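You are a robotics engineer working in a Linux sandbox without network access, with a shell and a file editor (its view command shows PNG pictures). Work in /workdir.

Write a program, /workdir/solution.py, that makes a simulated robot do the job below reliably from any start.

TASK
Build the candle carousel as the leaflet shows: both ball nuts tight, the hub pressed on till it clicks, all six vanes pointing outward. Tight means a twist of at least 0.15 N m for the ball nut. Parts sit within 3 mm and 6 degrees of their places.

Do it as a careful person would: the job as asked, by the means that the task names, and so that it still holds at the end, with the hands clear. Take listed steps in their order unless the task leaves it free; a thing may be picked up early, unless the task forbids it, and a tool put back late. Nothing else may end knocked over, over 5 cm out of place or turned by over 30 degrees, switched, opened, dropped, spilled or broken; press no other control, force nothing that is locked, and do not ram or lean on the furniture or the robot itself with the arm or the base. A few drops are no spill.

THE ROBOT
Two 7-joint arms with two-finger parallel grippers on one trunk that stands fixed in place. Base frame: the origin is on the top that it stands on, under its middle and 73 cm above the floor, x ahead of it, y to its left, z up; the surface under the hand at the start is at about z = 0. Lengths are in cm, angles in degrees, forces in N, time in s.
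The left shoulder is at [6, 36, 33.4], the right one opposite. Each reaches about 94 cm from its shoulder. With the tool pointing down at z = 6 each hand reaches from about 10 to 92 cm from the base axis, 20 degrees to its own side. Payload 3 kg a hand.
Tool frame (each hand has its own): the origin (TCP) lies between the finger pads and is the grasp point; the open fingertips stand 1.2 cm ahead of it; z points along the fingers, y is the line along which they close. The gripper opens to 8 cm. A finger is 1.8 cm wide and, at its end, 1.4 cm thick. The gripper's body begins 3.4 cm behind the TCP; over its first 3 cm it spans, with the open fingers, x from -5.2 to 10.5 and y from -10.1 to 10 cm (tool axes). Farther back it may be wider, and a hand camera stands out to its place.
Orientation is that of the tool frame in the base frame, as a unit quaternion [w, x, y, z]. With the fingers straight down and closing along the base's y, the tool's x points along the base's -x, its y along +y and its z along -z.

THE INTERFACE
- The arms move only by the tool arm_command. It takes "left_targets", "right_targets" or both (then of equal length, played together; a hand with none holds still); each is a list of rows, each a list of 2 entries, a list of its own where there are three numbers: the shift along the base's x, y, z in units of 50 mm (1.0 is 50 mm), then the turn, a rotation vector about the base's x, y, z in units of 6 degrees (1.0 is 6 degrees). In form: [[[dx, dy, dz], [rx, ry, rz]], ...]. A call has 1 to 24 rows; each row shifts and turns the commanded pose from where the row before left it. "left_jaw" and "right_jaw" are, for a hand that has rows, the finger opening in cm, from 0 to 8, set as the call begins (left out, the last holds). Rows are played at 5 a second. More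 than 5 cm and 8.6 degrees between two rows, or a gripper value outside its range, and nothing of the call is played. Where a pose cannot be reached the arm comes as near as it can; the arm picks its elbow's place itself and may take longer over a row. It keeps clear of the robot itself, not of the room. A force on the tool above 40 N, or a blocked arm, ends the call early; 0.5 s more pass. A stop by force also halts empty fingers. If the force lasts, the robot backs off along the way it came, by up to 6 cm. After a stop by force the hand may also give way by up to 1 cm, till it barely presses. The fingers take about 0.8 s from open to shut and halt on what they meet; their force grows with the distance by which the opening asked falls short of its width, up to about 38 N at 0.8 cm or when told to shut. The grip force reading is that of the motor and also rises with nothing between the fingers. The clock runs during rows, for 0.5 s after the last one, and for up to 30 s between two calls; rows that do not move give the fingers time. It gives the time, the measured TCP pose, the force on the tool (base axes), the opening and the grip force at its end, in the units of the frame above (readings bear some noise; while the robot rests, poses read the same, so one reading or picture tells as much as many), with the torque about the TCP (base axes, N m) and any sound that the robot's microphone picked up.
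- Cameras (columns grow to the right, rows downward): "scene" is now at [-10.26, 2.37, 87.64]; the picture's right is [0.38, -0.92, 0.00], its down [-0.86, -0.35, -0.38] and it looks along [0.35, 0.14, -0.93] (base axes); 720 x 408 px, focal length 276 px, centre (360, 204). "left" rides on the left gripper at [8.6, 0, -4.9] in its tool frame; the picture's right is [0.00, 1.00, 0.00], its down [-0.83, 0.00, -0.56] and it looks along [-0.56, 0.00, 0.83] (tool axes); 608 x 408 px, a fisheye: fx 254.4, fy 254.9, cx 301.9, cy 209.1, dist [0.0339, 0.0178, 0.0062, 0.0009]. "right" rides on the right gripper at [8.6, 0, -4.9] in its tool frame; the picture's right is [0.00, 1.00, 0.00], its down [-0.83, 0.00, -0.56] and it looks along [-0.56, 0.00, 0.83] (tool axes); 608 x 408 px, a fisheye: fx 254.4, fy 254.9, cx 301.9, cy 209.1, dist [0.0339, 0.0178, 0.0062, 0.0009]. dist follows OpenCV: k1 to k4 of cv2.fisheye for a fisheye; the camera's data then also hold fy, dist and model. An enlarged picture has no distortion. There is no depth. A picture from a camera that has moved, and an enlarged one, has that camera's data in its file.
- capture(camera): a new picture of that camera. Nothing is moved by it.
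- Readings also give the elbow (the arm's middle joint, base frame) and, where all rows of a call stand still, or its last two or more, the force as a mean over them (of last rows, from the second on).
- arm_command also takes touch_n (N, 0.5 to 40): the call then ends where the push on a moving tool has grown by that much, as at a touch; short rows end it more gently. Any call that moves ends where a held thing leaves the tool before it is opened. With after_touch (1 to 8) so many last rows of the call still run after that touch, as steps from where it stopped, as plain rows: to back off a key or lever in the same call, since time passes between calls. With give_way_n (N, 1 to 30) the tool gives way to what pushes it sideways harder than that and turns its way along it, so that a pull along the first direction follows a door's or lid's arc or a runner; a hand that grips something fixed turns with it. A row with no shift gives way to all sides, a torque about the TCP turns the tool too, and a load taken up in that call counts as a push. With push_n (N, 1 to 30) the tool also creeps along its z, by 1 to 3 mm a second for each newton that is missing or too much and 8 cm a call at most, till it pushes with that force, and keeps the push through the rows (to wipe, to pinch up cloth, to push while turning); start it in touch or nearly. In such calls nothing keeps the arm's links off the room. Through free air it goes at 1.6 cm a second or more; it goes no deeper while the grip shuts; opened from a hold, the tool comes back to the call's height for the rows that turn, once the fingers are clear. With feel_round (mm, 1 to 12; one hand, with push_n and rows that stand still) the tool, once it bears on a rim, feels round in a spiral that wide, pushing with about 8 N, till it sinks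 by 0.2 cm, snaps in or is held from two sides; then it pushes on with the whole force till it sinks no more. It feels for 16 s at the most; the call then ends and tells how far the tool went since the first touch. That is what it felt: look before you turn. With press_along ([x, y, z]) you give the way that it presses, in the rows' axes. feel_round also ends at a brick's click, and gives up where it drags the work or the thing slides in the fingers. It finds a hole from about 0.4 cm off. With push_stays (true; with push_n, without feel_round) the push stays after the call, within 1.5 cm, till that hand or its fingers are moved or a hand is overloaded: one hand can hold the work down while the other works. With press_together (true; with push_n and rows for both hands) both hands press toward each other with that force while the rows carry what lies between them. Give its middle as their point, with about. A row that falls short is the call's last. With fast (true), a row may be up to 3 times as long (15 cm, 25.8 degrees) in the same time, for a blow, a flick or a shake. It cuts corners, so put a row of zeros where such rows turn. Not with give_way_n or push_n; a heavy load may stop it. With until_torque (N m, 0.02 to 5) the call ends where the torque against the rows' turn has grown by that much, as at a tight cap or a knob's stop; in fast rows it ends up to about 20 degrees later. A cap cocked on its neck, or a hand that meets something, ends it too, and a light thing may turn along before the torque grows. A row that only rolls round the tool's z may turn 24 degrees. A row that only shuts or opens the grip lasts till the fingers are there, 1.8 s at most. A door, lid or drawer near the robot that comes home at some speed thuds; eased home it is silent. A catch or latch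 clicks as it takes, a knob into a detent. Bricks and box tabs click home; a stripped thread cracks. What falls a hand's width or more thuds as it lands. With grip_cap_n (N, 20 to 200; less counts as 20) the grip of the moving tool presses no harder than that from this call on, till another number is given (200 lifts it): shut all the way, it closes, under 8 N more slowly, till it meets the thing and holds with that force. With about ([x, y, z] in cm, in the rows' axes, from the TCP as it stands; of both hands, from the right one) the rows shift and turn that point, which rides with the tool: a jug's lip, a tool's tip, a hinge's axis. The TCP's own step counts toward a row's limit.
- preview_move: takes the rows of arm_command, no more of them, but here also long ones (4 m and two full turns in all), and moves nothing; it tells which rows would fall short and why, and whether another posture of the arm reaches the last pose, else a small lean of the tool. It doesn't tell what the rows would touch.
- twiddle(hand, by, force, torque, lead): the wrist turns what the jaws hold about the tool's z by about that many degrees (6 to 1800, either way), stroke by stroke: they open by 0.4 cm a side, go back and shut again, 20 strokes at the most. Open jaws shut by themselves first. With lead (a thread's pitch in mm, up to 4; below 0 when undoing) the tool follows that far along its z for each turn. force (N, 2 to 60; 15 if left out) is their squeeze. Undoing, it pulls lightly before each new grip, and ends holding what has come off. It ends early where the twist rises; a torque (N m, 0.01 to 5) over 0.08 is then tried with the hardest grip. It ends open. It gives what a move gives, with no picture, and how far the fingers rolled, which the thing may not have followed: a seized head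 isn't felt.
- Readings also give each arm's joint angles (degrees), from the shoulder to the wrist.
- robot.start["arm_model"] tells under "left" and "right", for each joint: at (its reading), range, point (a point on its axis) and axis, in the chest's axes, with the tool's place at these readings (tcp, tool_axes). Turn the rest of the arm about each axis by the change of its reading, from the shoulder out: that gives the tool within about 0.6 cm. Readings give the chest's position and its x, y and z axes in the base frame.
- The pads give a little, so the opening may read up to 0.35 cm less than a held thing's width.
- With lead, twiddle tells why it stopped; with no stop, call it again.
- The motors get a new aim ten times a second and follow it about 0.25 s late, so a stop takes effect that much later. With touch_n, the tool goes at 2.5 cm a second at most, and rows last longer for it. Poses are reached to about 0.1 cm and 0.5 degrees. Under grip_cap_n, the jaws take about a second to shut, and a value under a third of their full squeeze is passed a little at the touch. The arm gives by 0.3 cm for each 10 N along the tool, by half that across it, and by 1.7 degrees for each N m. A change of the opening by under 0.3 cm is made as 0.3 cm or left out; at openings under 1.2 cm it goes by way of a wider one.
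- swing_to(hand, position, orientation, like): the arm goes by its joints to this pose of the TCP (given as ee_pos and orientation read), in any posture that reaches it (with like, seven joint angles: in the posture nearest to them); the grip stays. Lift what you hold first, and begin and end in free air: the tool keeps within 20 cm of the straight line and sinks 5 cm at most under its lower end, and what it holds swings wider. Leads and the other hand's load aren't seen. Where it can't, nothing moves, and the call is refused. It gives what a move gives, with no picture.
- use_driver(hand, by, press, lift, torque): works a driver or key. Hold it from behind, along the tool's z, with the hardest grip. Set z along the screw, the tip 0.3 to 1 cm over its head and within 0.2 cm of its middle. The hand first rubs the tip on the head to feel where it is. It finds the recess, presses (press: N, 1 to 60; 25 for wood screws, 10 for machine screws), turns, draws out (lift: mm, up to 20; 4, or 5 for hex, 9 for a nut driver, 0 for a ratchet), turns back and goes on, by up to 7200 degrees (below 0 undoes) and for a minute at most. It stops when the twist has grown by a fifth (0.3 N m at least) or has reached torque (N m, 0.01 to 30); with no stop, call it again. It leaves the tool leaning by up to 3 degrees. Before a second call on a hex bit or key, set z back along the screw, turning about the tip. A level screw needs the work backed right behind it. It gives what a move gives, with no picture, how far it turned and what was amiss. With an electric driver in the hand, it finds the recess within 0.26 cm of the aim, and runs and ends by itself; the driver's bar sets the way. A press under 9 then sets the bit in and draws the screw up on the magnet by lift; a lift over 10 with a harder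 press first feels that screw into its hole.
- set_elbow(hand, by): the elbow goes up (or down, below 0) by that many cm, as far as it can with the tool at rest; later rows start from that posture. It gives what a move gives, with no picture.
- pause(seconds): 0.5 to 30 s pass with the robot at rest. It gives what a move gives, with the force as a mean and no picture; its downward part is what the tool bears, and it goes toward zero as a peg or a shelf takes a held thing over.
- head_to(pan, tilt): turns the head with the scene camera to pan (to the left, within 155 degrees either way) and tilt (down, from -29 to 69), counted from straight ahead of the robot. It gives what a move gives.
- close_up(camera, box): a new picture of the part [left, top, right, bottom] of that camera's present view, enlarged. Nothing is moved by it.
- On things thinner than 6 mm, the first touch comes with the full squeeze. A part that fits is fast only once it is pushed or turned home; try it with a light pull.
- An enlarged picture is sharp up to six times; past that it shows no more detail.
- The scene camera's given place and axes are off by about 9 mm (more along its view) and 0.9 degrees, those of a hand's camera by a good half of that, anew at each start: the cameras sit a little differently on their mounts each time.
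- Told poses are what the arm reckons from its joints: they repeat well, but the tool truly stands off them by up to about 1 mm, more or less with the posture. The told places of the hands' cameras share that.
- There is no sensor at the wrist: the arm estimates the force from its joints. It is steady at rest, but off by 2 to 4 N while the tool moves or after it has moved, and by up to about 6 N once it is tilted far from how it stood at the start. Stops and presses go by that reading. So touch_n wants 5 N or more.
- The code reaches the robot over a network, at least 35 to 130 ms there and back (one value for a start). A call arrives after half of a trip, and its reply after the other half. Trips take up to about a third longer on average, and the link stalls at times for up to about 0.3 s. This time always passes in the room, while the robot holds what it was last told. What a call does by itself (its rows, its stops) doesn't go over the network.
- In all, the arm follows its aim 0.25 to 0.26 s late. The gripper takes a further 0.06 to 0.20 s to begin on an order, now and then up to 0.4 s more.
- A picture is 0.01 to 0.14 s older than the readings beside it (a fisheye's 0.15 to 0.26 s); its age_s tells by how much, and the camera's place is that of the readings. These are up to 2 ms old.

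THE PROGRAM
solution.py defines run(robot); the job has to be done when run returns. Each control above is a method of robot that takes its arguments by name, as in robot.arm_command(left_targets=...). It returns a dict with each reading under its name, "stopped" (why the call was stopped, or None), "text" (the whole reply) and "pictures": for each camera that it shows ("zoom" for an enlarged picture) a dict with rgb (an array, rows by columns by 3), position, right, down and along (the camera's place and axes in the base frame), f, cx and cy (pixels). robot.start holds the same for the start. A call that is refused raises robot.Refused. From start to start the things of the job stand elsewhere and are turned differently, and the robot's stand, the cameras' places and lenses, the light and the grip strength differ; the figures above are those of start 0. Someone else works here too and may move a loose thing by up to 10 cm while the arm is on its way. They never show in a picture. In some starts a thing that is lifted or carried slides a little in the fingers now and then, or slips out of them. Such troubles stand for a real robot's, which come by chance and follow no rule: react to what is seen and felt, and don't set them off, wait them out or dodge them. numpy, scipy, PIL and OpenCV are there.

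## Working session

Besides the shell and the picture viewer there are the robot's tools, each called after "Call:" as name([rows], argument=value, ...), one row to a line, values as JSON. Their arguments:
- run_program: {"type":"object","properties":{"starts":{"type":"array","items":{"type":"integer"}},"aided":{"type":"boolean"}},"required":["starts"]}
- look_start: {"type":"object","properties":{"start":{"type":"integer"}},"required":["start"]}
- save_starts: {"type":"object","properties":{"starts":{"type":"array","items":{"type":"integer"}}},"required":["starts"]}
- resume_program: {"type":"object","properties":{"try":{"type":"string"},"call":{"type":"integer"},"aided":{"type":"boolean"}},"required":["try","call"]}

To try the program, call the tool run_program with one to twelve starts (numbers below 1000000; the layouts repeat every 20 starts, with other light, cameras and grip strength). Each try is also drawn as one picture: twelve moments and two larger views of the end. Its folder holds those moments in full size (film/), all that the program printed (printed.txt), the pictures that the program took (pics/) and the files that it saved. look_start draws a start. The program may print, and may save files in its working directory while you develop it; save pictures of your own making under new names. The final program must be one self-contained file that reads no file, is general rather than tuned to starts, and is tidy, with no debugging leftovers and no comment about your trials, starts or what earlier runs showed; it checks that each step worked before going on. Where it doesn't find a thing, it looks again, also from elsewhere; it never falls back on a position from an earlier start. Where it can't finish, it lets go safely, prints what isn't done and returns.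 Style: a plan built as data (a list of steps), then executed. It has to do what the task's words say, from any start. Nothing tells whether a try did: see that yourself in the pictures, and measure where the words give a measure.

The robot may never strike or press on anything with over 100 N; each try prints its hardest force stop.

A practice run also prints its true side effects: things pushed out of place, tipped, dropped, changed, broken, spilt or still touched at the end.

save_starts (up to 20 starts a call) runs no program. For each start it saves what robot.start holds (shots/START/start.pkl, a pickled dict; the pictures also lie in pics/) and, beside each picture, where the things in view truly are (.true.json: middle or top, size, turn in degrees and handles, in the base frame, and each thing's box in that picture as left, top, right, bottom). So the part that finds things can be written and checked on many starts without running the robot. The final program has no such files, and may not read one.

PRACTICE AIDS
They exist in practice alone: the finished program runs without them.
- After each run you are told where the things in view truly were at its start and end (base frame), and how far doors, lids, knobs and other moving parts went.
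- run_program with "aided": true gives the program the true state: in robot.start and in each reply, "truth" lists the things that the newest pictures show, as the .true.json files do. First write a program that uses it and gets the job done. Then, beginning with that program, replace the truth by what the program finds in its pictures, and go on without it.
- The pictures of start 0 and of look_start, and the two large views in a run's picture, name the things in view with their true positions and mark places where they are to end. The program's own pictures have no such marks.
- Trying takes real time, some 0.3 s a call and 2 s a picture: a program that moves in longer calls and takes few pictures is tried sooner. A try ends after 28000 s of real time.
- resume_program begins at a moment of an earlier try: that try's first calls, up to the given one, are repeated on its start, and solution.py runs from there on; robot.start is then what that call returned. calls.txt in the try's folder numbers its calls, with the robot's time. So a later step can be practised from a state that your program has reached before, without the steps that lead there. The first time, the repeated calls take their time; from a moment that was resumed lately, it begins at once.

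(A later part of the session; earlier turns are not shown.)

Call:
run_program(starts=[20,21,22,24,26,27,28,29,30,31,32,33], aided=true)

```text
start 20: the program ran to its end; ended at 1451 s after 998 calls; force stops 0; side effects: carousel vane is still touched; picture: runs/046_start20/film.png
truly, at the start (base frame, cm): carousel foot middle [33.6, 14.2, 7.4], turned -93.0 degrees; tall tealight middle [16.7, 0.8, 1.0], turned -102.0 degrees; tall tealight middle [25.9, -2.5, 1.0], turned -90.0 degrees; tall tealight middle [10.5, -2.3, 1.0], turned -79.0 degrees; tall tealight middle [10.3, -18.3, 1.0], turned -78.0 degrees; turntable with spindle middle [42.5, -3.0, 9.3], turned -90.0 degrees; turned tree middle [39.0, -12.7, 3.5], turned -90.0 degrees; turned pillar middle [33.5, 0.3, 5.3], turned -96.0 degrees; turned tree middle [39.0, -18.3, 3.5], turned -90.0 degrees; turned pillar middle [35.1, -6.2, 5.3], turned -86.0 degrees; cross beam middle [42.3, 43.7, 0.5], turned -83.0 degrees; wooden vane middle [29.7, 49.9, 1.9], turned -90.0 degrees; wooden vane middle [34.9, 49.9, 1.9], turned -90.0 degrees; wooden vane middle [24.5, 35.9, 1.9], turned -90.0 degrees; wooden vane middle [29.7, 35.9, 1.9], turned -90.0 degrees; wooden vane middle [34.9, 35.9, 1.9], turned -90.0 degrees
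truly, at the end (base frame, cm): carousel foot middle [33.6, 14.2, 7.4], turned -94.0 degrees; tall tealight middle [39.6, 9.4, 2.2], turned -45.0 degrees; tall tealight middle [40.2, 18.2, 2.2], turned -80.0 degrees; tall tealight middle [27.1, 10.2, 2.2], turned 67.0 degrees; tall tealight middle [27.7, 19.0, 2.2], turned 173.0 degrees; turntable with spindle middle [33.6, 14.2, 9.5], turned -93.0 degrees; turned tree middle [36.5, 14.1, 5.7], turned -124.0 degrees; turned pillar middle [33.1, 6.4, 7.2], turned -94.0 degrees; turned tree middle [30.7, 14.4, 5.7], turned -107.0 degrees; turned pillar middle [34.1, 22.0, 7.2], turned -34.0 degrees; cross beam middle [33.6, 14.3, 13.0], turned 86.0 degrees; wooden vane middle [24.5, 49.9, 1.9], turned -90.0 degrees; wooden vane middle [34.2, 13.3, 33.0], turned -60.0 degrees; wooden vane middle [30.2, 9.5, 19.0], turned -126.0 degrees; wooden vane middle [24.5, 35.9, 1.9], turned -90.0 degrees; wooden vane middle [29.7, 35.9, 1.9], turned -90.0 degrees
the right arm refuses to swing there; trying again
the right arm refuses to swing there; trying again
the right arm refuses to swing there; trying again
the right arm refuses to swing there; trying again
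the hub is not where it was; trying again
the vane stopped 0.4 cm short of its seat; trying again
the hub is not where it was; trying again
the hub is not where it was; trying again
the hub is not where it was; trying again
the hub is not where it was; trying again
the hub is not where it was; trying again
FAILED 15 the vane did not get to its place

start 21: the program ran to its end; ended at 842 s after 474 calls; force stops 0; side effects: none; picture: runs/046_start21/film.png
truly, at the start (base frame, cm): carousel foot middle [33.8, 7.9, 7.4], turned -90.0 degrees; tall tealight middle [23.4, -10.8, 1.0], turned -93.0 degrees; tall tealight middle [32.9, -6.7, 1.0], turned -74.0 degrees; tall tealight middle [12.3, -15.3, 1.0], turned -89.0 degrees; tall tealight middle [22.5, -18.0, 1.0], turned -129.0 degrees; turntable with spindle middle [42.5, -13.0, 9.3], turned -90.0 degrees; turned tree middle [39.0, -22.7, 3.5], turned -90.0 degrees; turned pillar middle [20.3, -4.5, 5.3], turned -81.0 degrees; turned tree middle [39.0, -28.3, 3.5], turned -90.0 degrees; turned pillar middle [32.5, -14.0, 5.3], turned -58.0 degrees; cross beam middle [43.4, 36.3, 1.1], turned -70.0 degrees; wooden vane middle [24.5, 39.9, 1.9], turned -90.0 degrees; wooden vane middle [29.7, 39.9, 1.9], turned -90.0 degrees; wooden vane middle [34.9, 39.9, 1.9], turned -90.0 degrees; wooden vane middle [24.5, 25.9, 1.9], turned -90.0 degrees; wooden vane middle [29.7, 25.9, 1.9], turned -90.0 degrees
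truly, at the end (base frame, cm): carousel foot middle [34.1, 7.9, 7.4], turned -91.0 degrees; tall tealight middle [40.5, 12.1, 2.2], turned -64.0 degrees; tall tealight middle [28.1, 12.4, 2.2], turned -15.0 degrees; tall tealight middle [27.9, 3.6, 2.2], turned 45.0 degrees; tall tealight middle [40.3, 3.4, 2.2], turned -101.0 degrees; turntable with spindle middle [34.2, 7.9, 9.5], turned -94.0 degrees; turned tree middle [39.0, -22.7, 3.5], turned -90.0 degrees; turned pillar middle [34.0, 0.1, 7.3], turned -81.0 degrees; turned tree middle [31.2, 8.1, 5.7], turned 84.0 degrees; turned pillar middle [34.2, 15.7, 7.3], turned -62.0 degrees; cross beam middle [43.4, 36.3, 1.1], turned -70.0 degrees; wooden vane middle [24.5, 39.9, 1.9], turned -90.0 degrees; wooden vane middle [29.7, 39.9, 1.9], turned -90.0 degrees; wooden vane middle [34.9, 39.9, 1.9], turned -90.0 degrees; wooden vane middle [24.5, 25.9, 1.9], turned -90.0 degrees; wooden vane middle [29.7, 25.9, 1.9], turned -90.0 degrees
FAILED 6 no hand can take a tree to its place
the pillar stopped 1.4 cm short of its seat; trying again
the pillar stopped 10.3 cm short of its seat; trying again
the pillar stopped 10.5 cm short of its seat; trying again
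the pillar stopped 10.4 cm short of its seat; trying again
FAILED 8 no hand can take a pillar to its place

start 22: the program ran to its end; ended at 1486 s after 982 calls; force stops 0; side effects: carousel vane is still touched; picture: runs/046_start22/film.png
truly, at the start (base frame, cm): carousel foot middle [28.1, 7.2, 7.4], turned -88.0 degrees; tall tealight middle [24.2, -9.2, 1.0], turned -64.0 degrees; tall tealight middle [24.5, -16.8, 1.0], turned -68.0 degrees; tall tealight middle [10.7, -18.7, 1.0], turned -78.0 degrees; tall tealight middle [17.7, -22.9, 1.0], turned -121.0 degrees; turntable with spindle middle [42.5, -13.0, 9.3], turned -90.0 degrees; turned tree middle [39.0, -22.7, 3.5], turned -90.0 degrees; turned pillar middle [44.6, -4.8, 5.3], turned -117.0 degrees; turned tree middle [39.0, -28.3, 3.5], turned -90.0 degrees; turned pillar middle [32.2, -12.6, 5.3], turned -125.0 degrees; cross beam middle [46.6, 22.9, 1.3], turned -78.0 degrees; wooden vane middle [24.5, 39.9, 1.9], turned -90.0 degrees; wooden vane middle [29.7, 39.9, 1.9], turned -90.0 degrees; wooden vane middle [34.9, 39.9, 1.9], turned -90.0 degrees; wooden vane middle [24.5, 25.9, 1.9], turned -90.0 degrees; wooden vane middle [29.7, 25.9, 1.9], turned -90.0 degrees
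truly, at the end (base frame, cm): carousel foot middle [28.1, 7.3, 7.4], turned -89.0 degrees; tall tealight middle [21.9, 2.9, 2.2], turned -79.0 degrees; tall tealight middle [34.4, 3.0, 2.2], turned -52.0 degrees; tall tealight middle [21.9, 11.7, 2.2], turned 163.0 degrees; tall tealight middle [34.3, 11.9, 2.2], turned -135.0 degrees; turntable with spindle middle [28.1, 7.4, 9.5], turned -89.0 degrees; turned tree middle [39.0, -22.7, 3.5], turned -90.0 degrees; turned pillar middle [28.0, 15.1, 7.2], turned -101.0 degrees; turned tree middle [31.0, 7.4, 5.7], turned 16.0 degrees; turned pillar middle [28.2, -0.4, 7.2], turned -131.0 degrees; cross beam middle [28.1, 7.3, 13.0], turned -89.0 degrees; wooden vane middle [34.0, 7.4, 19.0], turned 0.0 degrees; wooden vane middle [27.9, 7.1, 32.0], turned -60.0 degrees; wooden vane middle [31.1, 2.3, 19.0], turned -60.0 degrees; wooden vane middle [25.2, 2.2, 19.0], turned -120.0 degrees; wooden vane middle [25.1, 12.4, 19.0], turned 120.0 degrees
FAILED 6 no hand can take a tree to its place
the beam stopped 1.0 cm short of its seat; trying again
the ball nut has slid in the fingers; trying again
the ball nut has slid in the fingers; trying again
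the hub is not where it was; trying again
the turntable is not where it was; trying again
the turntable is not where it was; trying again
the hub is not where it was; trying again
the foot is not where it was; trying again
the turntable is not where it was; trying again
FAILED 18 the vane did not get to its place

start 24: the program ran to its end; ended at 726 s after 487 calls; force stops 0; side effects: none; picture: runs/046_start24/film.png
truly, at the start (base frame, cm): carousel foot middle [29.2, 5.4, 7.4], turned -104.0 degrees; tall tealight middle [22.5, -11.4, 1.0], turned -55.0 degrees; tall tealight middle [10.1, -8.3, 1.0], turned -94.0 degrees; tall tealight middle [12.0, -18.5, 1.0], turned -65.0 degrees; tall tealight middle [24.1, -33.6, 1.0], turned -84.0 degrees; turntable with spindle middle [42.5, -13.0, 9.3], turned -90.0 degrees; turned tree middle [39.0, -22.7, 3.5], turned -90.0 degrees; turned pillar middle [31.8, -11.3, 5.3], turned -81.0 degrees; turned tree middle [39.0, -28.3, 3.5], turned -90.0 degrees; turned pillar middle [29.5, -19.1, 5.3], turned -79.0 degrees; cross beam middle [43.2, 31.5, 1.1], turned -106.0 degrees; wooden vane middle [24.5, 39.9, 1.9], turned -90.0 degrees; wooden vane middle [29.7, 39.9, 1.9], turned -90.0 degrees; wooden vane middle [34.9, 39.9, 1.9], turned -90.0 degrees; wooden vane middle [24.5, 25.9, 1.9], turned -90.0 degrees; wooden vane middle [29.7, 25.9, 1.9], turned -90.0 degrees
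truly, at the end (base frame, cm): carousel foot middle [39.4, 1.5, 7.4], turned -93.0 degrees; tall tealight middle [45.8, 5.5, 2.2], turned -29.0 degrees; tall tealight middle [32.9, -2.5, 2.1], turned -5.0 degrees; tall tealight middle [51.0, -4.8, 1.0], turned -98.0 degrees; tall tealight middle [33.5, 6.2, 2.2], turned -133.0 degrees; turntable with spindle middle [37.9, -0.6, 5.1], turned -13.0 degrees; turned tree middle [42.5, -3.5, 4.6], turned 22.0 degrees; turned pillar middle [38.9, -6.4, 7.3], turned -65.0 degrees; turned tree middle [40.2, 1.1, 3.1], turned -34.0 degrees; turned pillar middle [39.9, 9.3, 7.3], turned -11.0 degrees; cross beam middle [36.7, -4.3, 4.3], turned -8.0 degrees; wooden vane middle [24.5, 39.9, 1.9], turned -90.0 degrees; wooden vane middle [29.7, 39.9, 1.9], turned -90.0 degrees; wooden vane middle [34.9, 39.9, 1.9], turned -90.0 degrees; wooden vane middle [24.5, 25.9, 1.9], turned -90.0 degrees; wooden vane middle [29.7, 25.9, 1.9], turned -90.0 degrees
the tealight is not where it was; trying again
the right arm refuses to swing there; trying again
the right arm refuses to swing there; trying again
the beam has slid in the fingers; trying again
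the beam stopped 0.8 cm short of its seat; trying again
the beam has slid in the fingers; trying again
FAILED 9 no hand can take a beam to its place

start 26: the program ran to its end; ended at 476 s after 321 calls; force stops 0; side effects: none; picture: runs/046_start26/film.png
truly, at the start (base frame, cm): carousel foot middle [34.2, 16.8, 7.4], turned -105.0 degrees; tall tealight middle [14.9, 9.8, 1.0], turned -80.0 degrees; tall tealight middle [16.4, -4.7, 1.0], turned -90.0 degrees; tall tealight middle [17.1, -16.3, 1.0], turned -65.0 degrees; tall tealight middle [18.0, -23.2, 1.0], turned -104.0 degrees; turntable with spindle middle [42.5, -3.0, 9.3], turned -90.0 degrees; turned tree middle [39.0, -12.7, 3.5], turned -90.0 degrees; turned pillar middle [30.7, -2.1, 5.3], turned -84.0 degrees; turned tree middle [39.0, -18.3, 3.5], turned -90.0 degrees; turned pillar middle [28.6, -9.5, 5.3], turned -116.0 degrees; cross beam middle [42.1, 41.6, 0.5], turned -88.0 degrees; wooden vane middle [24.5, 49.9, 1.9], turned -90.0 degrees; wooden vane middle [29.7, 49.9, 1.9], turned -90.0 degrees; wooden vane middle [34.9, 49.9, 1.9], turned -90.0 degrees; wooden vane middle [24.5, 35.9, 1.9], turned -90.0 degrees; wooden vane middle [29.7, 35.9, 1.9], turned -90.0 degrees
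truly, at the end (base frame, cm): carousel foot middle [34.2, 16.8, 7.4], turned -105.0 degrees; tall tealight middle [29.4, 22.7, 2.2], turned 11.0 degrees; tall tealight middle [27.1, 14.3, 2.2], turned -60.0 degrees; tall tealight middle [39.0, 11.0, 2.2], turned 14.0 degrees; tall tealight middle [41.4, 19.4, 2.2], turned -1.0 degrees; turntable with spindle middle [45.1, 5.4, 8.4], turned -89.0 degrees; turned tree middle [39.0, -12.7, 3.5], turned -90.0 degrees; turned pillar middle [30.7, -2.1, 5.3], turned -84.0 degrees; turned tree middle [39.0, -18.3, 3.5], turned -90.0 degrees; turned pillar middle [28.6, -9.5, 5.3], turned -116.0 degrees; cross beam middle [42.1, 41.6, 0.5], turned -88.0 degrees; wooden vane middle [24.5, 49.9, 1.9], turned -90.0 degrees; wooden vane middle [29.7, 49.9, 1.9], turned -90.0 degrees; wooden vane middle [34.9, 49.9, 1.9], turned -90.0 degrees; wooden vane middle [24.5, 35.9, 1.9], turned -90.0 degrees; wooden vane middle [29.7, 35.9, 1.9], turned -90.0 degrees
the tealight is not where it was; trying again
the right arm was stopped (right hand): the held thing left the tool; the commanded pose is now the measured one; trying again
the turntable is not where it was; trying again
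the fingers missed the turntable; trying again
the fingers missed the turntable; trying again
the turntable is not where it was; trying again
the turntable is not where it was; trying again
FAILED 4 the turntable did not get to its place

start 27: the program ran to its end; ended at 863 s after 637 calls; force stops 5, the hardest at 55 N; side effects: none; picture: runs/046_start27/film.png
truly, at the start (base frame, cm): carousel foot middle [29.6, 14.1, 7.4], turned -93.0 degrees; tall tealight middle [10.8, 7.9, 1.0], turned -58.0 degrees; tall tealight middle [20.2, -5.3, 1.0], turned -83.0 degrees; tall tealight middle [13.1, -6.0, 1.0], turned -89.0 degrees; tall tealight middle [15.7, -23.8, 1.0], turned -75.0 degrees; turntable with spindle middle [42.5, -3.0, 9.3], turned -90.0 degrees; turned tree middle [39.0, -12.7, 3.5], turned -90.0 degrees; turned pillar middle [31.5, -0.3, 5.3], turned -80.0 degrees; turned tree middle [39.0, -18.3, 3.5], turned -90.0 degrees; turned pillar middle [28.5, -6.9, 5.3], turned -80.0 degrees; cross beam middle [43.6, 43.9, 0.5], turned -93.0 degrees; wooden vane middle [24.5, 49.9, 1.9], turned -90.0 degrees; wooden vane middle [29.7, 49.9, 1.9], turned -90.0 degrees; wooden vane middle [34.9, 49.9, 1.9], turned -90.0 degrees; wooden vane middle [24.5, 35.9, 1.9], turned -90.0 degrees; wooden vane middle [29.7, 35.9, 1.9], turned -90.0 degrees
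truly, at the end (base frame, cm): carousel foot middle [29.6, 14.1, 7.4], turned -93.0 degrees; tall tealight middle [23.6, 18.7, 2.2], turned -151.0 degrees; tall tealight middle [36.1, 18.2, 2.2], turned -71.0 degrees; tall tealight middle [23.2, 10.1, 2.2], turned -76.0 degrees; tall tealight middle [35.7, 9.5, 2.2], turned -107.0 degrees; turntable with spindle middle [29.6, 14.1, 9.5], turned -93.0 degrees; turned tree middle [26.7, 14.2, 5.7], turned -153.0 degrees; turned pillar middle [29.2, 6.3, 7.3], turned -83.0 degrees; turned tree middle [32.5, 14.0, 5.7], turned -33.0 degrees; turned pillar middle [30.0, 22.0, 7.3], turned -16.0 degrees; cross beam middle [29.6, 14.1, 13.0], turned 88.0 degrees; wooden vane middle [24.5, 49.9, 1.9], turned -90.0 degrees; wooden vane middle [29.7, 49.9, 1.9], turned -90.0 degrees; wooden vane middle [34.9, 49.9, 1.9], turned -90.0 degrees; wooden vane middle [24.5, 35.9, 1.9], turned -90.0 degrees; wooden vane middle [29.7, 35.9, 1.9], turned -90.0 degrees
the other hand can't get hold of the beam; trying again
the hand met something; trying again
the hand met something; trying again
the hand met something; trying again
the hand met something; trying again
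the hand met something; trying again
FAILED 10 the ball nut did not get to its place

start 28: the program ran to its end; ended at 1608 s after 1058 calls; force stops 1, the hardest at 45 N; side effects: none; picture: runs/046_start28/film.png
truly, at the start (base frame, cm): carousel foot middle [34.4, 18.0, 7.4], turned -86.0 degrees; tall tealight middle [17.6, 1.7, 1.0], turned -72.0 degrees; tall tealight middle [19.7, -8.6, 1.0], turned -84.0 degrees; tall tealight middle [13.3, -4.6, 1.0], turned -71.0 degrees; tall tealight middle [14.3, -16.1, 1.0], turned -56.0 degrees; turntable with spindle middle [42.5, -3.0, 9.3], turned -90.0 degrees; turned tree middle [39.0, -12.7, 3.5], turned -90.0 degrees; turned pillar middle [29.7, -0.4, 5.3], turned -63.0 degrees; turned tree middle [39.0, -18.3, 3.5], turned -90.0 degrees; turned pillar middle [29.6, -9.1, 5.3], turned -59.0 degrees; cross beam middle [43.0, 40.4, 0.5], turned -96.0 degrees; wooden vane middle [24.5, 49.9, 1.9], turned -90.0 degrees; wooden vane middle [29.7, 49.9, 1.9], turned -90.0 degrees; wooden vane middle [34.9, 49.9, 1.9], turned -90.0 degrees; wooden vane middle [24.5, 35.9, 1.9], turned -90.0 degrees; wooden vane middle [29.7, 35.9, 1.9], turned -90.0 degrees
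truly, at the end (base frame, cm): carousel foot middle [34.3, 18.1, 7.4], turned -87.0 degrees; tall tealight middle [40.4, 22.9, 2.2], turned -23.0 degrees; tall tealight middle [40.8, 14.1, 2.2], turned -66.0 degrees; tall tealight middle [28.3, 13.4, 2.2], turned -68.0 degrees; tall tealight middle [27.9, 22.2, 2.2], turned 82.0 degrees; turntable with spindle middle [34.3, 18.2, 9.5], turned -84.0 degrees; turned tree middle [37.2, 18.5, 5.7], turned -85.0 degrees; turned pillar middle [34.7, 10.3, 7.2], turned -55.0 degrees; turned tree middle [31.4, 17.9, 5.7], turned 65.0 degrees; turned pillar middle [33.9, 25.9, 7.2], turned -40.0 degrees; cross beam middle [34.3, 18.1, 13.0], turned -87.0 degrees; wooden vane middle [29.2, -4.1, 1.0], turned -28.0 degrees; wooden vane middle [40.1, 19.2, 19.0], turned 10.0 degrees; wooden vane middle [32.3, 12.6, 19.0], turned -110.0 degrees; wooden vane middle [29.7, 35.9, 1.9], turned -90.0 degrees; wooden vane middle [28.5, 17.1, 19.0], turned -170.0 degrees
the ball nut has slid in the fingers; trying again
the vane stopped 1.1 cm short of its seat; trying again
the hub is not where it was; trying again
the hub is not where it was; trying again
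the hub is not where it was; trying again
the vane has slid in the fingers; trying again
FAILED 17 the vane is not where it was
the vane is not where it was; trying again
the rack slot is not where it was; trying again
the vane is not where it was; trying again
FAILED 18 no hand can take a vane to its place

start 29: the program ran to its end; ended at 1469 s after 966 calls; force stops 0; side effects: none; picture: runs/046_start29/film.png
truly, at the start (base frame, cm): carousel foot middle [33.0, 6.5, 7.4], turned -107.0 degrees; tall tealight middle [15.4, -8.5, 1.0], turned -78.0 degrees; tall tealight middle [25.6, -15.6, 1.0], turned -57.0 degrees; tall tealight middle [13.4, -22.9, 1.0], turned -110.0 degrees; tall tealight middle [26.0, -28.9, 1.0], turned -78.0 degrees; turntable with spindle middle [42.5, -13.0, 9.3], turned -90.0 degrees; turned tree middle [39.0, -22.7, 3.5], turned -90.0 degrees; turned pillar middle [31.6, -12.1, 5.3], turned -118.0 degrees; turned tree middle [39.0, -28.3, 3.5], turned -90.0 degrees; turned pillar middle [31.8, -17.0, 5.3], turned -93.0 degrees; cross beam middle [44.4, 37.1, 1.3], turned -79.0 degrees; wooden vane middle [24.5, 39.9, 1.9], turned -90.0 degrees; wooden vane middle [29.7, 39.9, 1.9], turned -90.0 degrees; wooden vane middle [34.9, 39.9, 1.9], turned -90.0 degrees; wooden vane middle [24.5, 25.9, 1.9], turned -90.0 degrees; wooden vane middle [29.7, 25.9, 1.9], turned -90.0 degrees
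truly, at the end (base frame, cm): carousel foot middle [32.7, 6.4, 7.4], turned -108.0 degrees; tall tealight middle [40.0, 8.6, 2.2], turned -51.0 degrees; tall tealight middle [25.5, 4.0, 2.2], turned -59.0 degrees; tall tealight middle [28.2, 12.4, 2.2], turned 68.0 degrees; tall tealight middle [37.4, 0.3, 2.2], turned 10.0 degrees; turntable with spindle middle [32.7, 6.4, 9.5], turned -102.0 degrees; turned tree middle [35.6, 5.8, 5.7], turned -131.0 degrees; turned pillar middle [30.4, -1.0, 7.2], turned -93.0 degrees; turned tree middle [29.9, 7.0, 5.7], turned 79.0 degrees; turned pillar middle [35.0, 13.8, 7.2], turned 42.0 degrees; cross beam middle [32.7, 6.4, 13.0], turned -107.0 degrees; wooden vane middle [38.5, 5.4, 19.0], turned -10.0 degrees; wooden vane middle [27.9, -14.8, 1.0], turned 124.0 degrees; wooden vane middle [36.5, 10.9, 19.0], turned 50.0 degrees; wooden vane middle [29.0, 1.8, 19.0], turned -130.0 degrees; wooden vane middle [30.7, 11.9, 19.0], turned 110.0 degrees
the right arm refuses to swing there; trying again
the pillar stopped 11.3 cm short of its seat; trying again
the beam has slid in the fingers; trying again
the hub is not where it was; trying again
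the turntable is not where it was; trying again
the turntable is not where it was; trying again
the foot is not where it was; trying again
the vane has slid in the fingers; trying again
FAILED 18 the vane is not where it was

start 30: the program ran to its end; ended at 543 s after 381 calls; force stops 0; side effects: none; picture: runs/046_start30/film.png
truly, at the start (base frame, cm): carousel foot middle [30.9, 6.0, 7.4], turned -78.0 degrees; tall tealight middle [19.4, -11.9, 1.0], turned -81.0 degrees; tall tealight middle [19.1, -18.5, 1.0], turned -74.0 degrees; tall tealight middle [26.4, -18.1, 1.0], turned -87.0 degrees; tall tealight middle [32.6, -35.8, 1.0], turned -84.0 degrees; turntable with spindle middle [42.5, -13.0, 9.3], turned -90.0 degrees; turned tree middle [39.0, -22.7, 3.5], turned -90.0 degrees; turned pillar middle [31.2, -9.7, 5.3], turned -76.0 degrees; turned tree middle [39.0, -28.3, 3.5], turned -90.0 degrees; turned pillar middle [31.6, -18.8, 5.3], turned -101.0 degrees; cross beam middle [43.6, 30.2, 1.1], turned -71.0 degrees; wooden vane middle [24.5, 39.9, 1.9], turned -90.0 degrees; wooden vane middle [29.7, 39.9, 1.9], turned -90.0 degrees; wooden vane middle [34.9, 39.9, 1.9], turned -90.0 degrees; wooden vane middle [24.5, 25.9, 1.9], turned -90.0 degrees; wooden vane middle [29.7, 25.9, 1.9], turned -90.0 degrees
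truly, at the end (base frame, cm): carousel foot middle [30.8, 6.0, 7.4], turned -78.0 degrees; tall tealight middle [37.8, 3.0, 2.2], turned -24.0 degrees; tall tealight middle [36.0, 11.5, 2.2], turned -62.0 degrees; tall tealight middle [23.8, 8.9, 2.2], turned -30.0 degrees; tall tealight middle [32.6, -35.8, 1.0], turned -84.0 degrees; turntable with spindle middle [30.8, 5.9, 9.5], turned -79.0 degrees; turned tree middle [28.0, 5.4, 5.7], turned 87.0 degrees; turned pillar middle [32.4, -1.6, 7.3], turned -48.0 degrees; turned tree middle [33.6, 6.5, 5.7], turned -65.0 degrees; turned pillar middle [29.2, 13.6, 7.3], turned -62.0 degrees; cross beam middle [30.7, 5.9, 14.2], turned -77.0 degrees; wooden vane middle [24.5, 39.9, 1.9], turned -90.0 degrees; wooden vane middle [29.7, 39.9, 1.9], turned -90.0 degrees; wooden vane middle [34.9, 39.9, 1.9], turned -90.0 degrees; wooden vane middle [24.5, 25.9, 1.9], turned -90.0 degrees; wooden vane middle [29.7, 25.9, 1.9], turned -90.0 degrees
FAILED 3 no hand can take a tealight to its place
the beam has slid in the fingers; trying again
the beam has not stayed in its seat; trying again
FAILED 9 no hand can take a beam to its place

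start 31: the program ran to its end; ended at 1448 s after 977 calls; force stops 0; side effects: carousel vane is still touched; picture: runs/046_start31/film.png
truly, at the start (base frame, cm): carousel foot middle [36.4, 16.1, 7.4], turned -88.0 degrees; tall tealight middle [13.8, 3.7, 1.0], turned -67.0 degrees; tall tealight middle [16.3, -6.8, 1.0], turned -91.0 degrees; tall tealight middle [25.3, -12.6, 1.0], turned -68.0 degrees; tall tealight middle [10.8, -17.2, 1.0], turned -110.0 degrees; turntable with spindle middle [42.5, -3.0, 9.3], turned -90.0 degrees; turned tree middle [39.0, -12.7, 3.5], turned -90.0 degrees; turned pillar middle [21.5, 6.9, 5.3], turned -84.0 degrees; turned tree middle [39.0, -18.3, 3.5], turned -90.0 degrees; turned pillar middle [31.5, -9.7, 5.3], turned -76.0 degrees; cross beam middle [41.8, 48.1, 0.5], turned -76.0 degrees; wooden vane middle [24.5, 49.9, 1.9], turned -90.0 degrees; wooden vane middle [29.7, 49.9, 1.9], turned -90.0 degrees; wooden vane middle [34.9, 49.9, 1.9], turned -90.0 degrees; wooden vane middle [24.5, 35.9, 1.9], turned -90.0 degrees; wooden vane middle [29.7, 35.9, 1.9], turned -90.0 degrees
truly, at the end (base frame, cm): carousel foot middle [36.4, 16.1, 7.4], turned -89.0 degrees; tall tealight middle [30.2, 11.6, 2.2], turned -52.0 degrees; tall tealight middle [42.6, 20.5, 2.2], turned -45.0 degrees; tall tealight middle [42.7, 11.8, 2.2], turned -53.0 degrees; tall tealight middle [30.1, 20.4, 2.2], turned 40.0 degrees; turntable with spindle middle [36.4, 16.1, 9.5], turned -88.0 degrees; turned tree middle [39.0, -12.7, 3.5], turned -90.0 degrees; turned pillar middle [36.5, 8.2, 7.2], turned -118.0 degrees; turned tree middle [39.0, -18.3, 3.5], turned -90.0 degrees; turned pillar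 middle [36.3, 23.8, 7.2], turned 0.0 degrees; cross beam middle [36.4, 16.0, 13.0], turned 91.0 degrees; wooden vane middle [33.7, 10.8, 19.0], turned -118.0 degrees; wooden vane middle [39.2, 21.3, 19.0], turned 62.0 degrees; wooden vane middle [39.6, 11.1, 19.0], turned -58.0 degrees; wooden vane middle [32.5, 9.1, 31.9], turned 60.0 degrees; wooden vane middle [42.3, 16.3, 19.0], turned 2.0 degrees
FAILED 5 no hand can take a tree to its place
FAILED 6 no hand can take a tree to its place
the hub is not where it was; trying again
the hub is not where it was; trying again
the hub is not where it was; trying again
the foot is not where it was; trying again
the hub is not where it was; trying again
the foot is not where it was; trying again
FAILED 18 the vane did not get to its place

start 32: the program ran to its end; ended at 726 s after 461 calls; force stops 1, the hardest at 40 N; side effects: carousel nut is still touched; carousel nut does not stay where it was left; picture: runs/046_start32/film.png
truly, at the start (base frame, cm): carousel foot middle [33.0, 16.7, 7.4], turned -79.0 degrees; tall tealight middle [14.5, 1.1, 1.0], turned -87.0 degrees; tall tealight middle [12.1, -6.0, 1.0], turned -77.0 degrees; tall tealight middle [20.6, -4.2, 1.0], turned -81.0 degrees; tall tealight middle [11.5, -22.0, 1.0], turned -69.0 degrees; turntable with spindle middle [42.5, -3.0, 9.3], turned -90.0 degrees; turned tree middle [39.0, -12.7, 3.5], turned -90.0 degrees; turned pillar middle [29.1, -1.2, 5.3], turned -77.0 degrees; turned tree middle [39.0, -18.3, 3.5], turned -90.0 degrees; turned pillar middle [34.7, -5.6, 5.3], turned -78.0 degrees; cross beam middle [46.3, 42.2, 1.7], turned -85.0 degrees; wooden vane middle [24.5, 49.9, 1.9], turned -90.0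 degrees; wooden vane middle [29.7, 49.9, 1.9], turned -90.0 degrees; wooden vane middle [34.9, 49.9, 1.9], turned -90.0 degrees; wooden vane middle [24.5, 35.9, 1.9], turned -90.0 degrees; wooden vane middle [29.7, 35.9, 1.9], turned -90.0 degrees
truly, at the end (base frame, cm): carousel foot middle [33.0, 16.8, 7.4], turned -79.0 degrees; tall tealight middle [38.4, 22.3, 2.2], turned -46.0 degrees; tall tealight middle [26.0, 19.9, 2.2], turned -95.0 degrees; tall tealight middle [40.0, 13.8, 2.2], turned -69.0 degrees; tall tealight middle [27.7, 11.3, 2.2], turned 48.0 degrees; turntable with spindle middle [33.0, 16.8, 9.5], turned -79.0 degrees; turned tree middle [35.9, 17.4, 5.7], turned -3.0 degrees; turned pillar middle [34.6, 9.1, 7.3], turned -81.0 degrees; turned tree middle [30.2, 16.2, 5.7], turned -109.0 degrees; turned pillar middle [31.5, 24.4, 7.3], turned -109.0 degrees; cross beam middle [33.0, 16.8, 13.0], turned 101.0 degrees; wooden vane middle [24.5, 49.9, 1.9], turned -90.0 degrees; wooden vane middle [29.7, 49.9, 1.9], turned -90.0 degrees; wooden vane middle [34.9, 49.9, 1.9], turned -90.0 degrees; wooden vane middle [24.5, 35.9, 1.9], turned -90.0 degrees; wooden vane middle [29.7, 35.9, 1.9], turned -90.0 degrees
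the other hand can't get hold of the beam; trying again
the hand met something; trying again
FAILED 10 the ball nut is not where it was

start 33: the program ran to its end; ended at 1527 s after 993 calls; force stops 0; side effects: carousel vane is still touched; picture: runs/046_start33/film.png
truly, at the start (base frame, cm): carousel foot middle [36.7, 7.6, 7.4], turned -94.0 degrees; tall tealight middle [23.8, -11.5, 1.0], turned -111.0 degrees; tall tealight middle [34.2, -16.7, 1.0], turned -101.0 degrees; tall tealight middle [17.6, -23.9, 1.0], turned -89.0 degrees; tall tealight middle [37.5, -36.4, 1.0], turned -72.0 degrees; turntable with spindle middle [42.5, -13.0, 9.3], turned -90.0 degrees; turned tree middle [39.0, -22.7, 3.5], turned -90.0 degrees; turned pillar middle [18.7, -5.7, 5.3], turned -91.0 degrees; turned tree middle [39.0, -28.3, 3.5], turned -90.0 degrees; turned pillar middle [29.3, -11.1, 5.3], turned -92.0 degrees; cross beam middle [42.4, 39.2, 0.5], turned -98.0 degrees; wooden vane middle [24.5, 39.9, 1.9], turned -90.0 degrees; wooden vane middle [29.7, 39.9, 1.9], turned -90.0 degrees; wooden vane middle [34.9, 39.9, 1.9], turned -90.0 degrees; wooden vane middle [24.5, 25.9, 1.9], turned -90.0 degrees; wooden vane middle [29.7, 25.9, 1.9], turned -90.0 degrees
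truly, at the end (base frame, cm): carousel foot middle [36.7, 7.5, 7.4], turned -94.0 degrees; tall tealight middle [30.8, 12.3, 2.2], turned -85.0 degrees; tall tealight middle [42.7, 2.7, 2.2], turned -91.0 degrees; tall tealight middle [30.3, 3.5, 2.2], turned -138.0 degrees; tall tealight middle [43.3, 11.5, 2.2], turned -31.0 degrees; turntable with spindle middle [36.7, 7.5, 9.5], turned -91.0 degrees; turned tree middle [39.0, -22.7, 3.5], turned -90.0 degrees; turned pillar middle [37.3, 15.3, 7.2], turned -94.0 degrees; turned tree middle [33.8, 7.6, 5.7], turned 88.0 degrees; turned pillar middle [36.2, -0.3, 7.2], turned -65.0 degrees; cross beam middle [36.7, 7.5, 13.0], turned 86.0 degrees; wooden vane middle [42.6, 7.5, 19.0], turned -1.0 degrees; wooden vane middle [37.4, 6.9, 32.8], turned -60.0 degrees; wooden vane middle [30.8, 7.6, 19.0], turned 179.0 degrees; wooden vane middle [33.7, 2.5, 19.0], turned -121.0 degrees; wooden vane middle [33.8, 12.7, 19.0], turned 119.0 degrees
FAILED 6 no hand can take a tree to its place
the right arm refuses to swing there; trying again
the foot is not where it was; trying again
the hub is not where it was; trying again
the hub is not where it was; trying again
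the turntable is not where it was; trying again
the turntable is not where it was; trying again
the turntable is not where it was; trying again
the turntable is not where it was; trying again
FAILED 18 the vane did not get to its place
```

```bash
cd /workdir; for r in 20 21 22 24 26 27 28 29 30 31 32 33; do echo "== $r: $(grep END runs/046_start$r/log.txt) $(grep STATE runs/046_start$r/log.txt | tail -1)"; done; du -sh runs; cat src/20_vision.py src/25_find.py
```

```text
== 20: END rss 299 cpu 212.36 STATE f15 call 980 real 3147
== 21: END rss 295 cpu 233.99 STATE f8 call 474 real 1792
== 22: END rss 296 cpu 189.31 STATE f18 call 980 real 3336
== 24: END rss 300 cpu 149.43 STATE f9 call 479 real 1416
== 26: END rss 299 cpu 88.89 STATE f4 call 321 real 828
== 27: END rss 298 cpu 110.76 STATE f10 call 635 real 1720
== 28: END rss 298 cpu 229.01 STATE f18 call 1051 real 3479
== 29: END rss 299 cpu 163.16 STATE f18 call 957 real 3167
== 30: END rss 298 cpu 101.23 STATE f9 call 381 real 1036
== 31: END rss 298 cpu 228.64 STATE f18 call 970 real 3222
== 32: END rss 298 cpu 152.3 STATE f10 call 459 real 1534
== 33: END rss 296 cpu 181.72 STATE f18 call 988 real 3177
2.0G	runs

# ---------------------------------------------------------------------------- pictures

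def camera_axes(picture):
    return Rotation.from_matrix(np.column_stack([picture["right"], picture["down"], picture["along"]])).as_matrix()


class View:
    """A picture with its camera. The camera's pose is the told one, put right by its mounting error."""

    def __init__(self, picture, told, mounting, blinds=()):
        self.told, self.camera = told, told @ mounting
        self.focal = np.array([picture["f"], picture.get("fy", picture["f"])])
        self.dist = picture.get("dist")
        self.centre = np.array([picture["cx"], picture["cy"]]) - 0.5
        self.rgb = picture["rgb"]
        self.size = np.array(self.rgb.shape[1::-1])
        self.blinds, self.load = blinds, []
        self.cache = {}

    @property
    def eye(self):
        return self.camera[:3, 3]

    def project(self, points):
        local = (points - self.eye) @ self.camera[:3, :3]
        if self.dist is None:
            return local[..., :2] / np.maximum(local[..., 2:], 1e-3) * self.focal + self.centre
        off_axis = norm(local[..., :2]) + 1e-9
        angle = np.arctan2(off_axis, local[..., 2])
        bent = angle * np.polyval([*self.dist[::-1], 1], angle ** 2)
        return local[..., :2] * (bent / off_axis)[..., None] * self.focal + self.centre

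    def shows(self, points, border=3):
        """Which points lie in the picture and are not behind the hand."""
        pixels = self.project(points)
        seen = ((pixels > border) & (pixels < self.size - 1 - border)).all(-1)
        if self.dist is not None:
            seen &= norm(pixels - self.centre) < 0.46 * self.size[0]
        for middle, half in self.blinds:
            start = place(inverse(middle), self.eye)
            way = place(inverse(middle), points) - start + 1e-9
            near, far = (-half - 0.1 - start) / way, (half + 0.1 - start) / way
            enter, leave = np.minimum(near, far).max(-1), np.maximum(near, far).min(-1)
            seen &= ~((enter < leave) & (enter < 1) & (leave > 0))
        return seen

    def pixels_per_cm(self, point):
        toward = unit(point - self.eye)
        sideways = unit(np.cross(toward, self.camera[:3, 1]))
        return norm(self.project(point + 0.1 * sideways) - self.project(point)) * 10

    def sample(self, image, pixels):
        flat = pixels.reshape(-1, 2).astype(np.float32)
        padded = np.zeros((-(-len(flat) // 1000) * 1000, 2), np.float32)
        padded[:len(flat)] = flat
        values = cv2.remap(image, padded.reshape(-1, 1000, 2), None, cv2.INTER_LINEAR,
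                           borderMode=cv2.BORDER_REPLICATE)
        return values.reshape(-1, *image.shape[2:])[:len(flat)].reshape(*pixels.shape[:-1], *image.shape[2:])

    def tones(self, blur):
        """Brightness and two colour differences, weighted so that colour edges stand out from shadows."""
        if blur not in self.cache:
            mix = np.array([[0.33, 0.34, 0.33], [1.2, -1.2, 0], [0.6, 0.6, -1.2]], np.float32)
            self.cache = {blur: cv2.GaussianBlur(self.rgb.astype(np.float32) @ mix.T, (0, 0), blur)}
        return self.cache[blur]


def outline(view, shape, frame, others=()):
    """The edges of a shape that show in the view, as points and directions in the shape's frame."""
    rows = shape.edges
    toward = place(inverse(frame), view.eye) - rows[:, :3]
    one, other = (np.sum(rows[:, k:k + 3] * toward, 1) > 0 for k in (6, 9))
    chosen = (one != other) | (one & (rows[:, 12] > 0))
    points, tangents, toward = rows[chosen, :3], rows[chosen, 3:6], toward[chosen]
    world = place(frame, points)
    steps = np.minimum(np.r_[0.2:3:0.2, 3:28:0.5], norm(toward)[:, None])
    rays = points[:, None] + unit(toward)[:, None] * steps[..., None]
    hidden = shape.holds(rays).any(1) | (world[:, 2] < -0.5) | ~view.shows(world)
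    for thing in [*others, *view.load]:
        hidden |= thing.kind.shape.holds(place(inverse(thing.frame) @ frame, rays)).any(1)
    return points[~hidden], tangents[~hidden]


def edge_normals(view, points, tangents):
    pixels = view.project(points)
    along = unit(view.project(points + 0.01 * tangents) - pixels)
    return pixels, along, along[..., ::-1] * (1, -1)


def contrast(step, level):
    """How clearly a step between two tones is an edge, from 0 to 1."""
    strength = norm(step) / (1.5 + 0.03 * level)
    return strength ** 2 / (strength ** 2 + 1.5)


def nearest_edges(view, points, tangents, reach):
    """Where the picture has an edge across each point, within reach pixels; its normal and weight."""
    pixels, along, normals = edge_normals(view, points, tangents)
    steps = np.arange(-reach - 1, reach + 1.01, 0.5)
    strip = pixels[:, None] + steps[:, None] * normals[:, None]
    tones = np.mean([view.sample(view.tones(0.8), strip + k * along[:, None]) for k in (-1.5, 0, 1.5)], 0)
    change, steps = tones[:, 2:] - tones[:, :-2], steps[1:-1]
    slope = norm(change)
    peaks = (slope[:, 1:-1] >= slope[:, 2:]) & (slope[:, 1:-1] >= slope[:, :-2])
    merit = peaks * slope[:, 1:-1] * np.exp(-(steps[1:-1] / reach) ** 2)
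    rows, best = np.arange(len(points)), merit.argmax(1) + 1
    before, at, after = (slope[rows, best + k] for k in (-1, 0, 1))
    offset = steps[best] + np.clip(0.25 * (before - after) / np.minimum(before - 2 * at + after, -1e-6), -0.5, 0.5)
    weights = contrast(change[rows, best], tones[rows, best + 1, 0]) * (merit.max(1) > 0)
    return pixels + offset[:, None] * normals, normals, weights


def edge_score(view, points, tangents, blur):
    """How well the picture's edges follow each of many sets of points, from 0 to 1."""
    pixels, along, normals = edge_normals(view, points, tangents)
    tones = view.tones(blur)
    a, b, c, d = (view.sample(tones, pixels + blur * way) for way in (normals, -normals, along, -along))
    across, lengthwise = norm(a - b) ** 2, norm(c - d) ** 2
    return (contrast((a - b) / 2, a[..., 0]) * np.maximum(across - lengthwise, 0) / (across + lengthwise + 1e-6)).mean(-1)


@dataclass
class Freedom:
    """How a pose may differ from the one expected: shifts and turns about a pivot, with their likely sizes."""
    pivot: np.ndarray
    spread: np.ndarray
    search: np.ndarray

    def apply(self, change, frame):
        return self.pivot @ pose(change[:3], turn(change[3:])) @ inverse(self.pivot) @ frame


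def resting(frame, search, swing=0.0, lift=0.1, lean=0.2):
    """The freedom of a thing that stands about there. The lean may be given about its x and y apart."""
    return Freedom(upright(frame[:3, 3], yaw_of(frame)), np.r_[search, search, lift, lean * np.ones(2), swing],
                   np.array([search, search, lift * (lift > 0.3), 0, 0, swing]))


@dataclass
class Sighting:
    frame: np.ndarray
    match: float


def coarse_search(view, shape, frame, freedom, others):
    """The change of pose, out of a grid within the freedom's search range, that best meets the edges."""
    points, tangents = outline(view, shape, frame, others)
    if len(points) < 12:
        return np.zeros(6)
    every = -(-len(points) // 140)
    local = inverse(freedom.pivot) @ frame
    points, tangents = place(local, points[::every]), tangents[::every] @ local[:3, :3].T
    scale = view.pixels_per_cm(place(freedom.pivot, points.mean(0)))
    lever = np.r_[1, 1, 1, [np.radians(norm(np.cross(axis, points)).mean()) for axis in (X, Y, Z)]]
    spans = freedom.search * lever * scale
    step = 1.5
    while np.prod(2 * np.ceil(spans / step) + 1) > 2500:
        step *= 1.15
    centres = [np.zeros(6)]
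    while True:
        ticks = [np.arange(-n, n + 1) * step / scale / arm for n, arm in zip(np.ceil(spans / step), lever)]
        changes = np.vstack([centre + np.array(list(itertools.product(*ticks))) for centre in centres])
        axes = freedom.pivot[:3, :3] @ turn(changes[:, 3:])
        moved = points @ axes.transpose(0, 2, 1) + place(freedom.pivot, changes[:, :3])[:, None]
        scores = edge_score(view, moved, tangents @ axes.transpose(0, 2, 1), round(max(1.0, 0.6 * step) * 2) / 2)
        scores -= 0.02 * np.sum((changes / np.maximum(freedom.search, 1e-6)) ** 2, 1)
        if step <= 1.5:
            return changes[scores.argmax()]
        centres = changes[np.argsort(-scores)[:6]]
        spans, step = np.minimum(spans, step / 2), step / 2


def fit(views, shape, frame, freedom, others=()):
    """The pose near the expected one in which the shape's edges meet those of the pictures."""
    values = np.r_[coarse_search(views[0], shape, frame, freedom, others), 0.0]
    match = 0.0
    for reach in (5, 4, 3, 2.5, 2):
        now, found = freedom.apply(values[:6], frame), []
        for view in views:
            points, tangents = outline(view, shape, now, others)
            if len(points) >= 12:
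                found.append((view, points, *nearest_edges(view, place(now, points), tangents @ now[:3, :3].T, reach)))
        if not found:
            return Sighting(frame, 0.0)
        middle = found[0][1].mean(0)

        def misses(trial):
            """The last value lets the thing look a little larger or smaller than it is known to be."""
            moved = freedom.apply(trial[:6], frame)
            return np.concatenate([
                np.sum((view.project(place(moved, points + (points - middle) * trial[6] / 100)) - pixels) * normals, 1)
                for view, points, pixels, normals, _ in found])

        weights = np.concatenate([item[-1] for item in found])
        values = settle(misses, values, weights, np.r_[freedom.spread, SIZE_DOUBT], reach / 4)
        match = np.mean(weights * (abs(misses(values)) < 1.2))
    return Sighting(freedom.apply(values[:6], frame), match)


SIZE_DOUBT = 0.3


def plainest(sightings):
    """The first of the sightings that is about as good as the best."""
    sightings = list(sightings)
    return next(one for one in sightings if one.match > max(other.match for other in sightings) - 0.06)


def settle(misses, values, weights, spread, tolerance):
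    """Robust least squares for values that are expected near zero; those with no spread stay zero."""
    values, free = values.copy(), np.flatnonzero(spread)
    miss = misses(values)
    slopes = np.column_stack([(misses(values + 1e-3 * np.eye(len(values))[k]) - miss) / 1e-3 for k in free])
    step = np.zeros(len(free))
    for _ in range(6):
        trust = weights / (1 + ((miss + slopes @ step) / tolerance) ** 2) * 25 / len(miss) / 0.4 ** 2
        stiffness = slopes.T @ (slopes * trust[:, None]) + np.diag(spread[free] ** -2.0)
        step = -np.linalg.solve(stiffness, slopes.T @ (trust * miss) + values[free] / spread[free] ** 2)
    values[free] += step
    return values



# ---------------------------------------------------------------------------- finding things

GRAIN = 0.25
TABLE = np.stack(np.meshgrid(np.arange(0, 80, GRAIN), np.arange(-58, 64, GRAIN), [0.0], indexing="ij"), -1)[:, :, 0]

# Each colour, relative to the table's grey: its hue, the hue's tolerance, its least and its most strength.
COLOURS = {"brown": (47, 9, 0.36, 2), "pale": (66, 14, 0.2, 0.4), "tan": (59, 7, 0.42, 2), "red": (0, 25, 0.22, 9),
           "green": (130, 35, 0.25, 9), "paper": (50, 40, 0.05, 9)}


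def rise(value, low, high):
    return np.clip((value - low) / (high - low), 0, 1)


def tints(view):
    """Log brightness, and the logs of red over green and green over blue."""
    logs = np.log(cv2.GaussianBlur(view.rgb.astype(np.float32), (0, 0), 0.7) + 8)
    return logs @ np.array([[1 / 3, 1 / 3, 1 / 3], [1, -1, 0], [0, 1, -1]], np.float32).T


def table_grey(view):
    spots = TABLE[50:200:4, 70:400:4].reshape(-1, 3)
    pixels = view.project(spots[view.shows(spots)])
    return np.median(view.sample(tints(view), pixels)[view.sample(view.rgb, pixels).max(1) < 235], 0)[1:]


def likeness(view, colour):
    """How much each pixel is of that colour, from 0 to 1. White counts by how it outshines its surroundings."""
    tint = tints(view)
    a, b = np.moveaxis(tint[..., 1:] - view.grey, -1, 0).astype(np.float32)
    strength = np.hypot(a, b)
    if colour == "white":
        surroundings = cv2.medianBlur((tint[..., 0] * 40).astype(np.uint8), 101) / np.float32(40)
        return rise(tint[..., 0] - surroundings, 0.05, 0.3) * rise(strength, 0.26, 0.16)
    hue, tolerance, least, most = COLOURS[colour]
    off_hue = abs(wrap(np.degrees(np.arctan2(b, a)) - hue))
    return (rise(strength, 0.6 * least, 1.1 * least) * rise(strength, 1.2 * most, 0.95 * most)
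            * rise(off_hue, 1.6 * tolerance, 0.8 * tolerance))


def usable(view, screens):
    """The pixels of a wide view that show the table's things: not the rim, a screen or a glaring patch."""
    mask = np.zeros(view.rgb.shape[:2], np.uint8)
    cv2.circle(mask, tuple(int(v) for v in view.centre), int(0.46 * view.size[0]), 1, -1)
    for middle, half in [*view.blinds, *screens]:
        ticks = [np.linspace(-size, size, 2 + int(size / 2)) for size in half + 0.2]
        grid = view.project(place(middle, np.stack(np.meshgrid(*ticks, indexing="ij"), -1))).astype(np.int32)
        for i, j, k in np.ndindex(*np.subtract(grid.shape[:3], 1)):
            corners = grid[i:i + 2, j:j + 2, k:k + 2].reshape(-1, 2)
            if abs(corners - view.centre).max() < view.size[0]:
                cv2.fillConvexPoly(mask, cv2.convexHull(corners), 0)
    mask[[0, -1]] = 0
    return mask * rise(cv2.medianBlur(view.rgb[..., 1].copy(), 101).astype(np.float32), 250, 190)


class Survey:
    """Wide views of the table, laid flat over each other."""

    def __init__(self, views, screens):
        self.views, self.maps = views, {}
        self.masks = [usable(view, screens) for view in views]
        for view in views:
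            view.grey = table_grey(view)

    def weight(self, view, mask, spots):
        toward = view.eye - spots
        return view.sample(mask, view.project(spots)) * (toward[..., 2] / norm(toward) ** 2 * 40) ** 2

    def best_views(self, point, count=3):
        weights = [self.weight(view, mask, point[None])[0] for view, mask in zip(self.views, self.masks)]
        return [self.views[k] for k in np.argsort(weights)[::-1][:count] if weights[k] > 0.2 * max(weights)]

    def flat(self, colour, height):
        """How much the table's grid, raised to that height, shows that colour."""
        if colour not in self.maps:
            self.maps[colour] = [likeness(view, colour) for view in self.views]
        spots, total, weight = TABLE + Z * height, 0, 0.01
        for view, mask, image in zip(self.views, self.masks, self.maps[colour]):
            share = self.weight(view, mask, spots)
            total, weight = total + share * view.sample(image, view.project(spots)), weight + share
        return (total / weight).astype(np.float32)

    def candidates(self, kind, stance, count):
        """Poses at which the table shows a patch like the part in that stance, the likeliest first."""
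        flat = np.mean([self.flat(kind.colour, height) for height in stance.faces], 0)
        scores = [cv2.filter2D(flat, -1, footprint(kind.shape, upright((0, 0, 0), yaw) @ stance.frame),
                               borderType=cv2.BORDER_CONSTANT) for yaw in stance.yaws]
        best, which = np.max(scores, 0), np.argmax(scores, 0)
        peaks = np.argwhere((best == cv2.dilate(best, np.ones((11, 11)))) & (best > 0.12))
        peaks = sorted(map(tuple, peaks), key=lambda peak: -best[peak])[:count]
        return [(best[peak], upright(TABLE[peak], stance.yaws[which[peak]]) @ stance.frame) for peak in peaks]

    def find(self, kind, count, known):
        """Up to so many things of a kind, apart from the known ones."""
        rated = []
        for stance in kind.stances:
            for score, frame in self.candidates(kind, stance, count + 5):
                views = self.best_views(place(frame, kind.shape.cloud.mean(0)))
                if views and not any(overlap(Thing(kind, frame), thing) for thing in known):
                    swing = 5 if len(stance.yaws) > 1 else kind.repeat / 2
                    sighting = fit(views, kind.shape, frame, resting(frame, 0.6, swing, stance.lift, stance.lean), known)
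                    rated.append((score * sighting.match, Thing(kind, sighting.frame)))
        found = []
        for merit, thing in sorted(rated, key=lambda item: -item[0]):
            if merit > 0.15 and len(found) < count and not any(overlap(thing, other) for other in found):
                found.append(thing)
        return found

    def stands(self, apart_from):
        """Points on the tops of the low wooden racks and holders."""
        patches = cv2.morphologyEx((self.flat("tan", STAND_HEIGHT) > 0.55).astype(np.uint8), cv2.MORPH_OPEN, np.ones((3, 3)))
        points = TABLE[::2, ::2][patches[::2, ::2] > 0] + Z * STAND_HEIGHT
        for thing in apart_from:
            points = points[cKDTree(thing.cloud()[:, :2]).query(points[:, :2])[0] > 0.6]
        return points


STAND_HEIGHT = 1.4


def footprint(shape, frame):
    """A filter for the table's grid: the mean within a shape seen from above, less that in a ring round it."""
    reach = int(norm(place(frame, shape.cloud)[:, :2]).max() / GRAIN) + 6
    inside = np.zeros((2 * reach + 1, 2 * reach + 1), np.uint8)
    for solid in shape.solids:
        cells = place(frame @ solid.frame, solid.surface(1.0))[:, 1::-1] / GRAIN + reach
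        cv2.fillConvexPoly(inside, cv2.convexHull(np.round(cells).astype(np.int32)), 1)
    depth, distance = (cv2.distanceTransform(mask, cv2.DIST_L2, 3) for mask in (inside, 1 - inside))
    within, ring = (depth > 1.2) & (depth < 10), (distance > 0.5) & (distance < 3.5)
    return (within / within.sum() - ring / ring.sum()).astype(np.float32)


def overlap(one, other):
    """Whether the middle of one thing lies in the other, as seen from above."""
    def covers(a, b):
        return norm(a.cloud()[:, :2] - b.cloud()[:, :2].mean(0)).min() < 0.8
    return covers(one, other) or covers(other, one)
```

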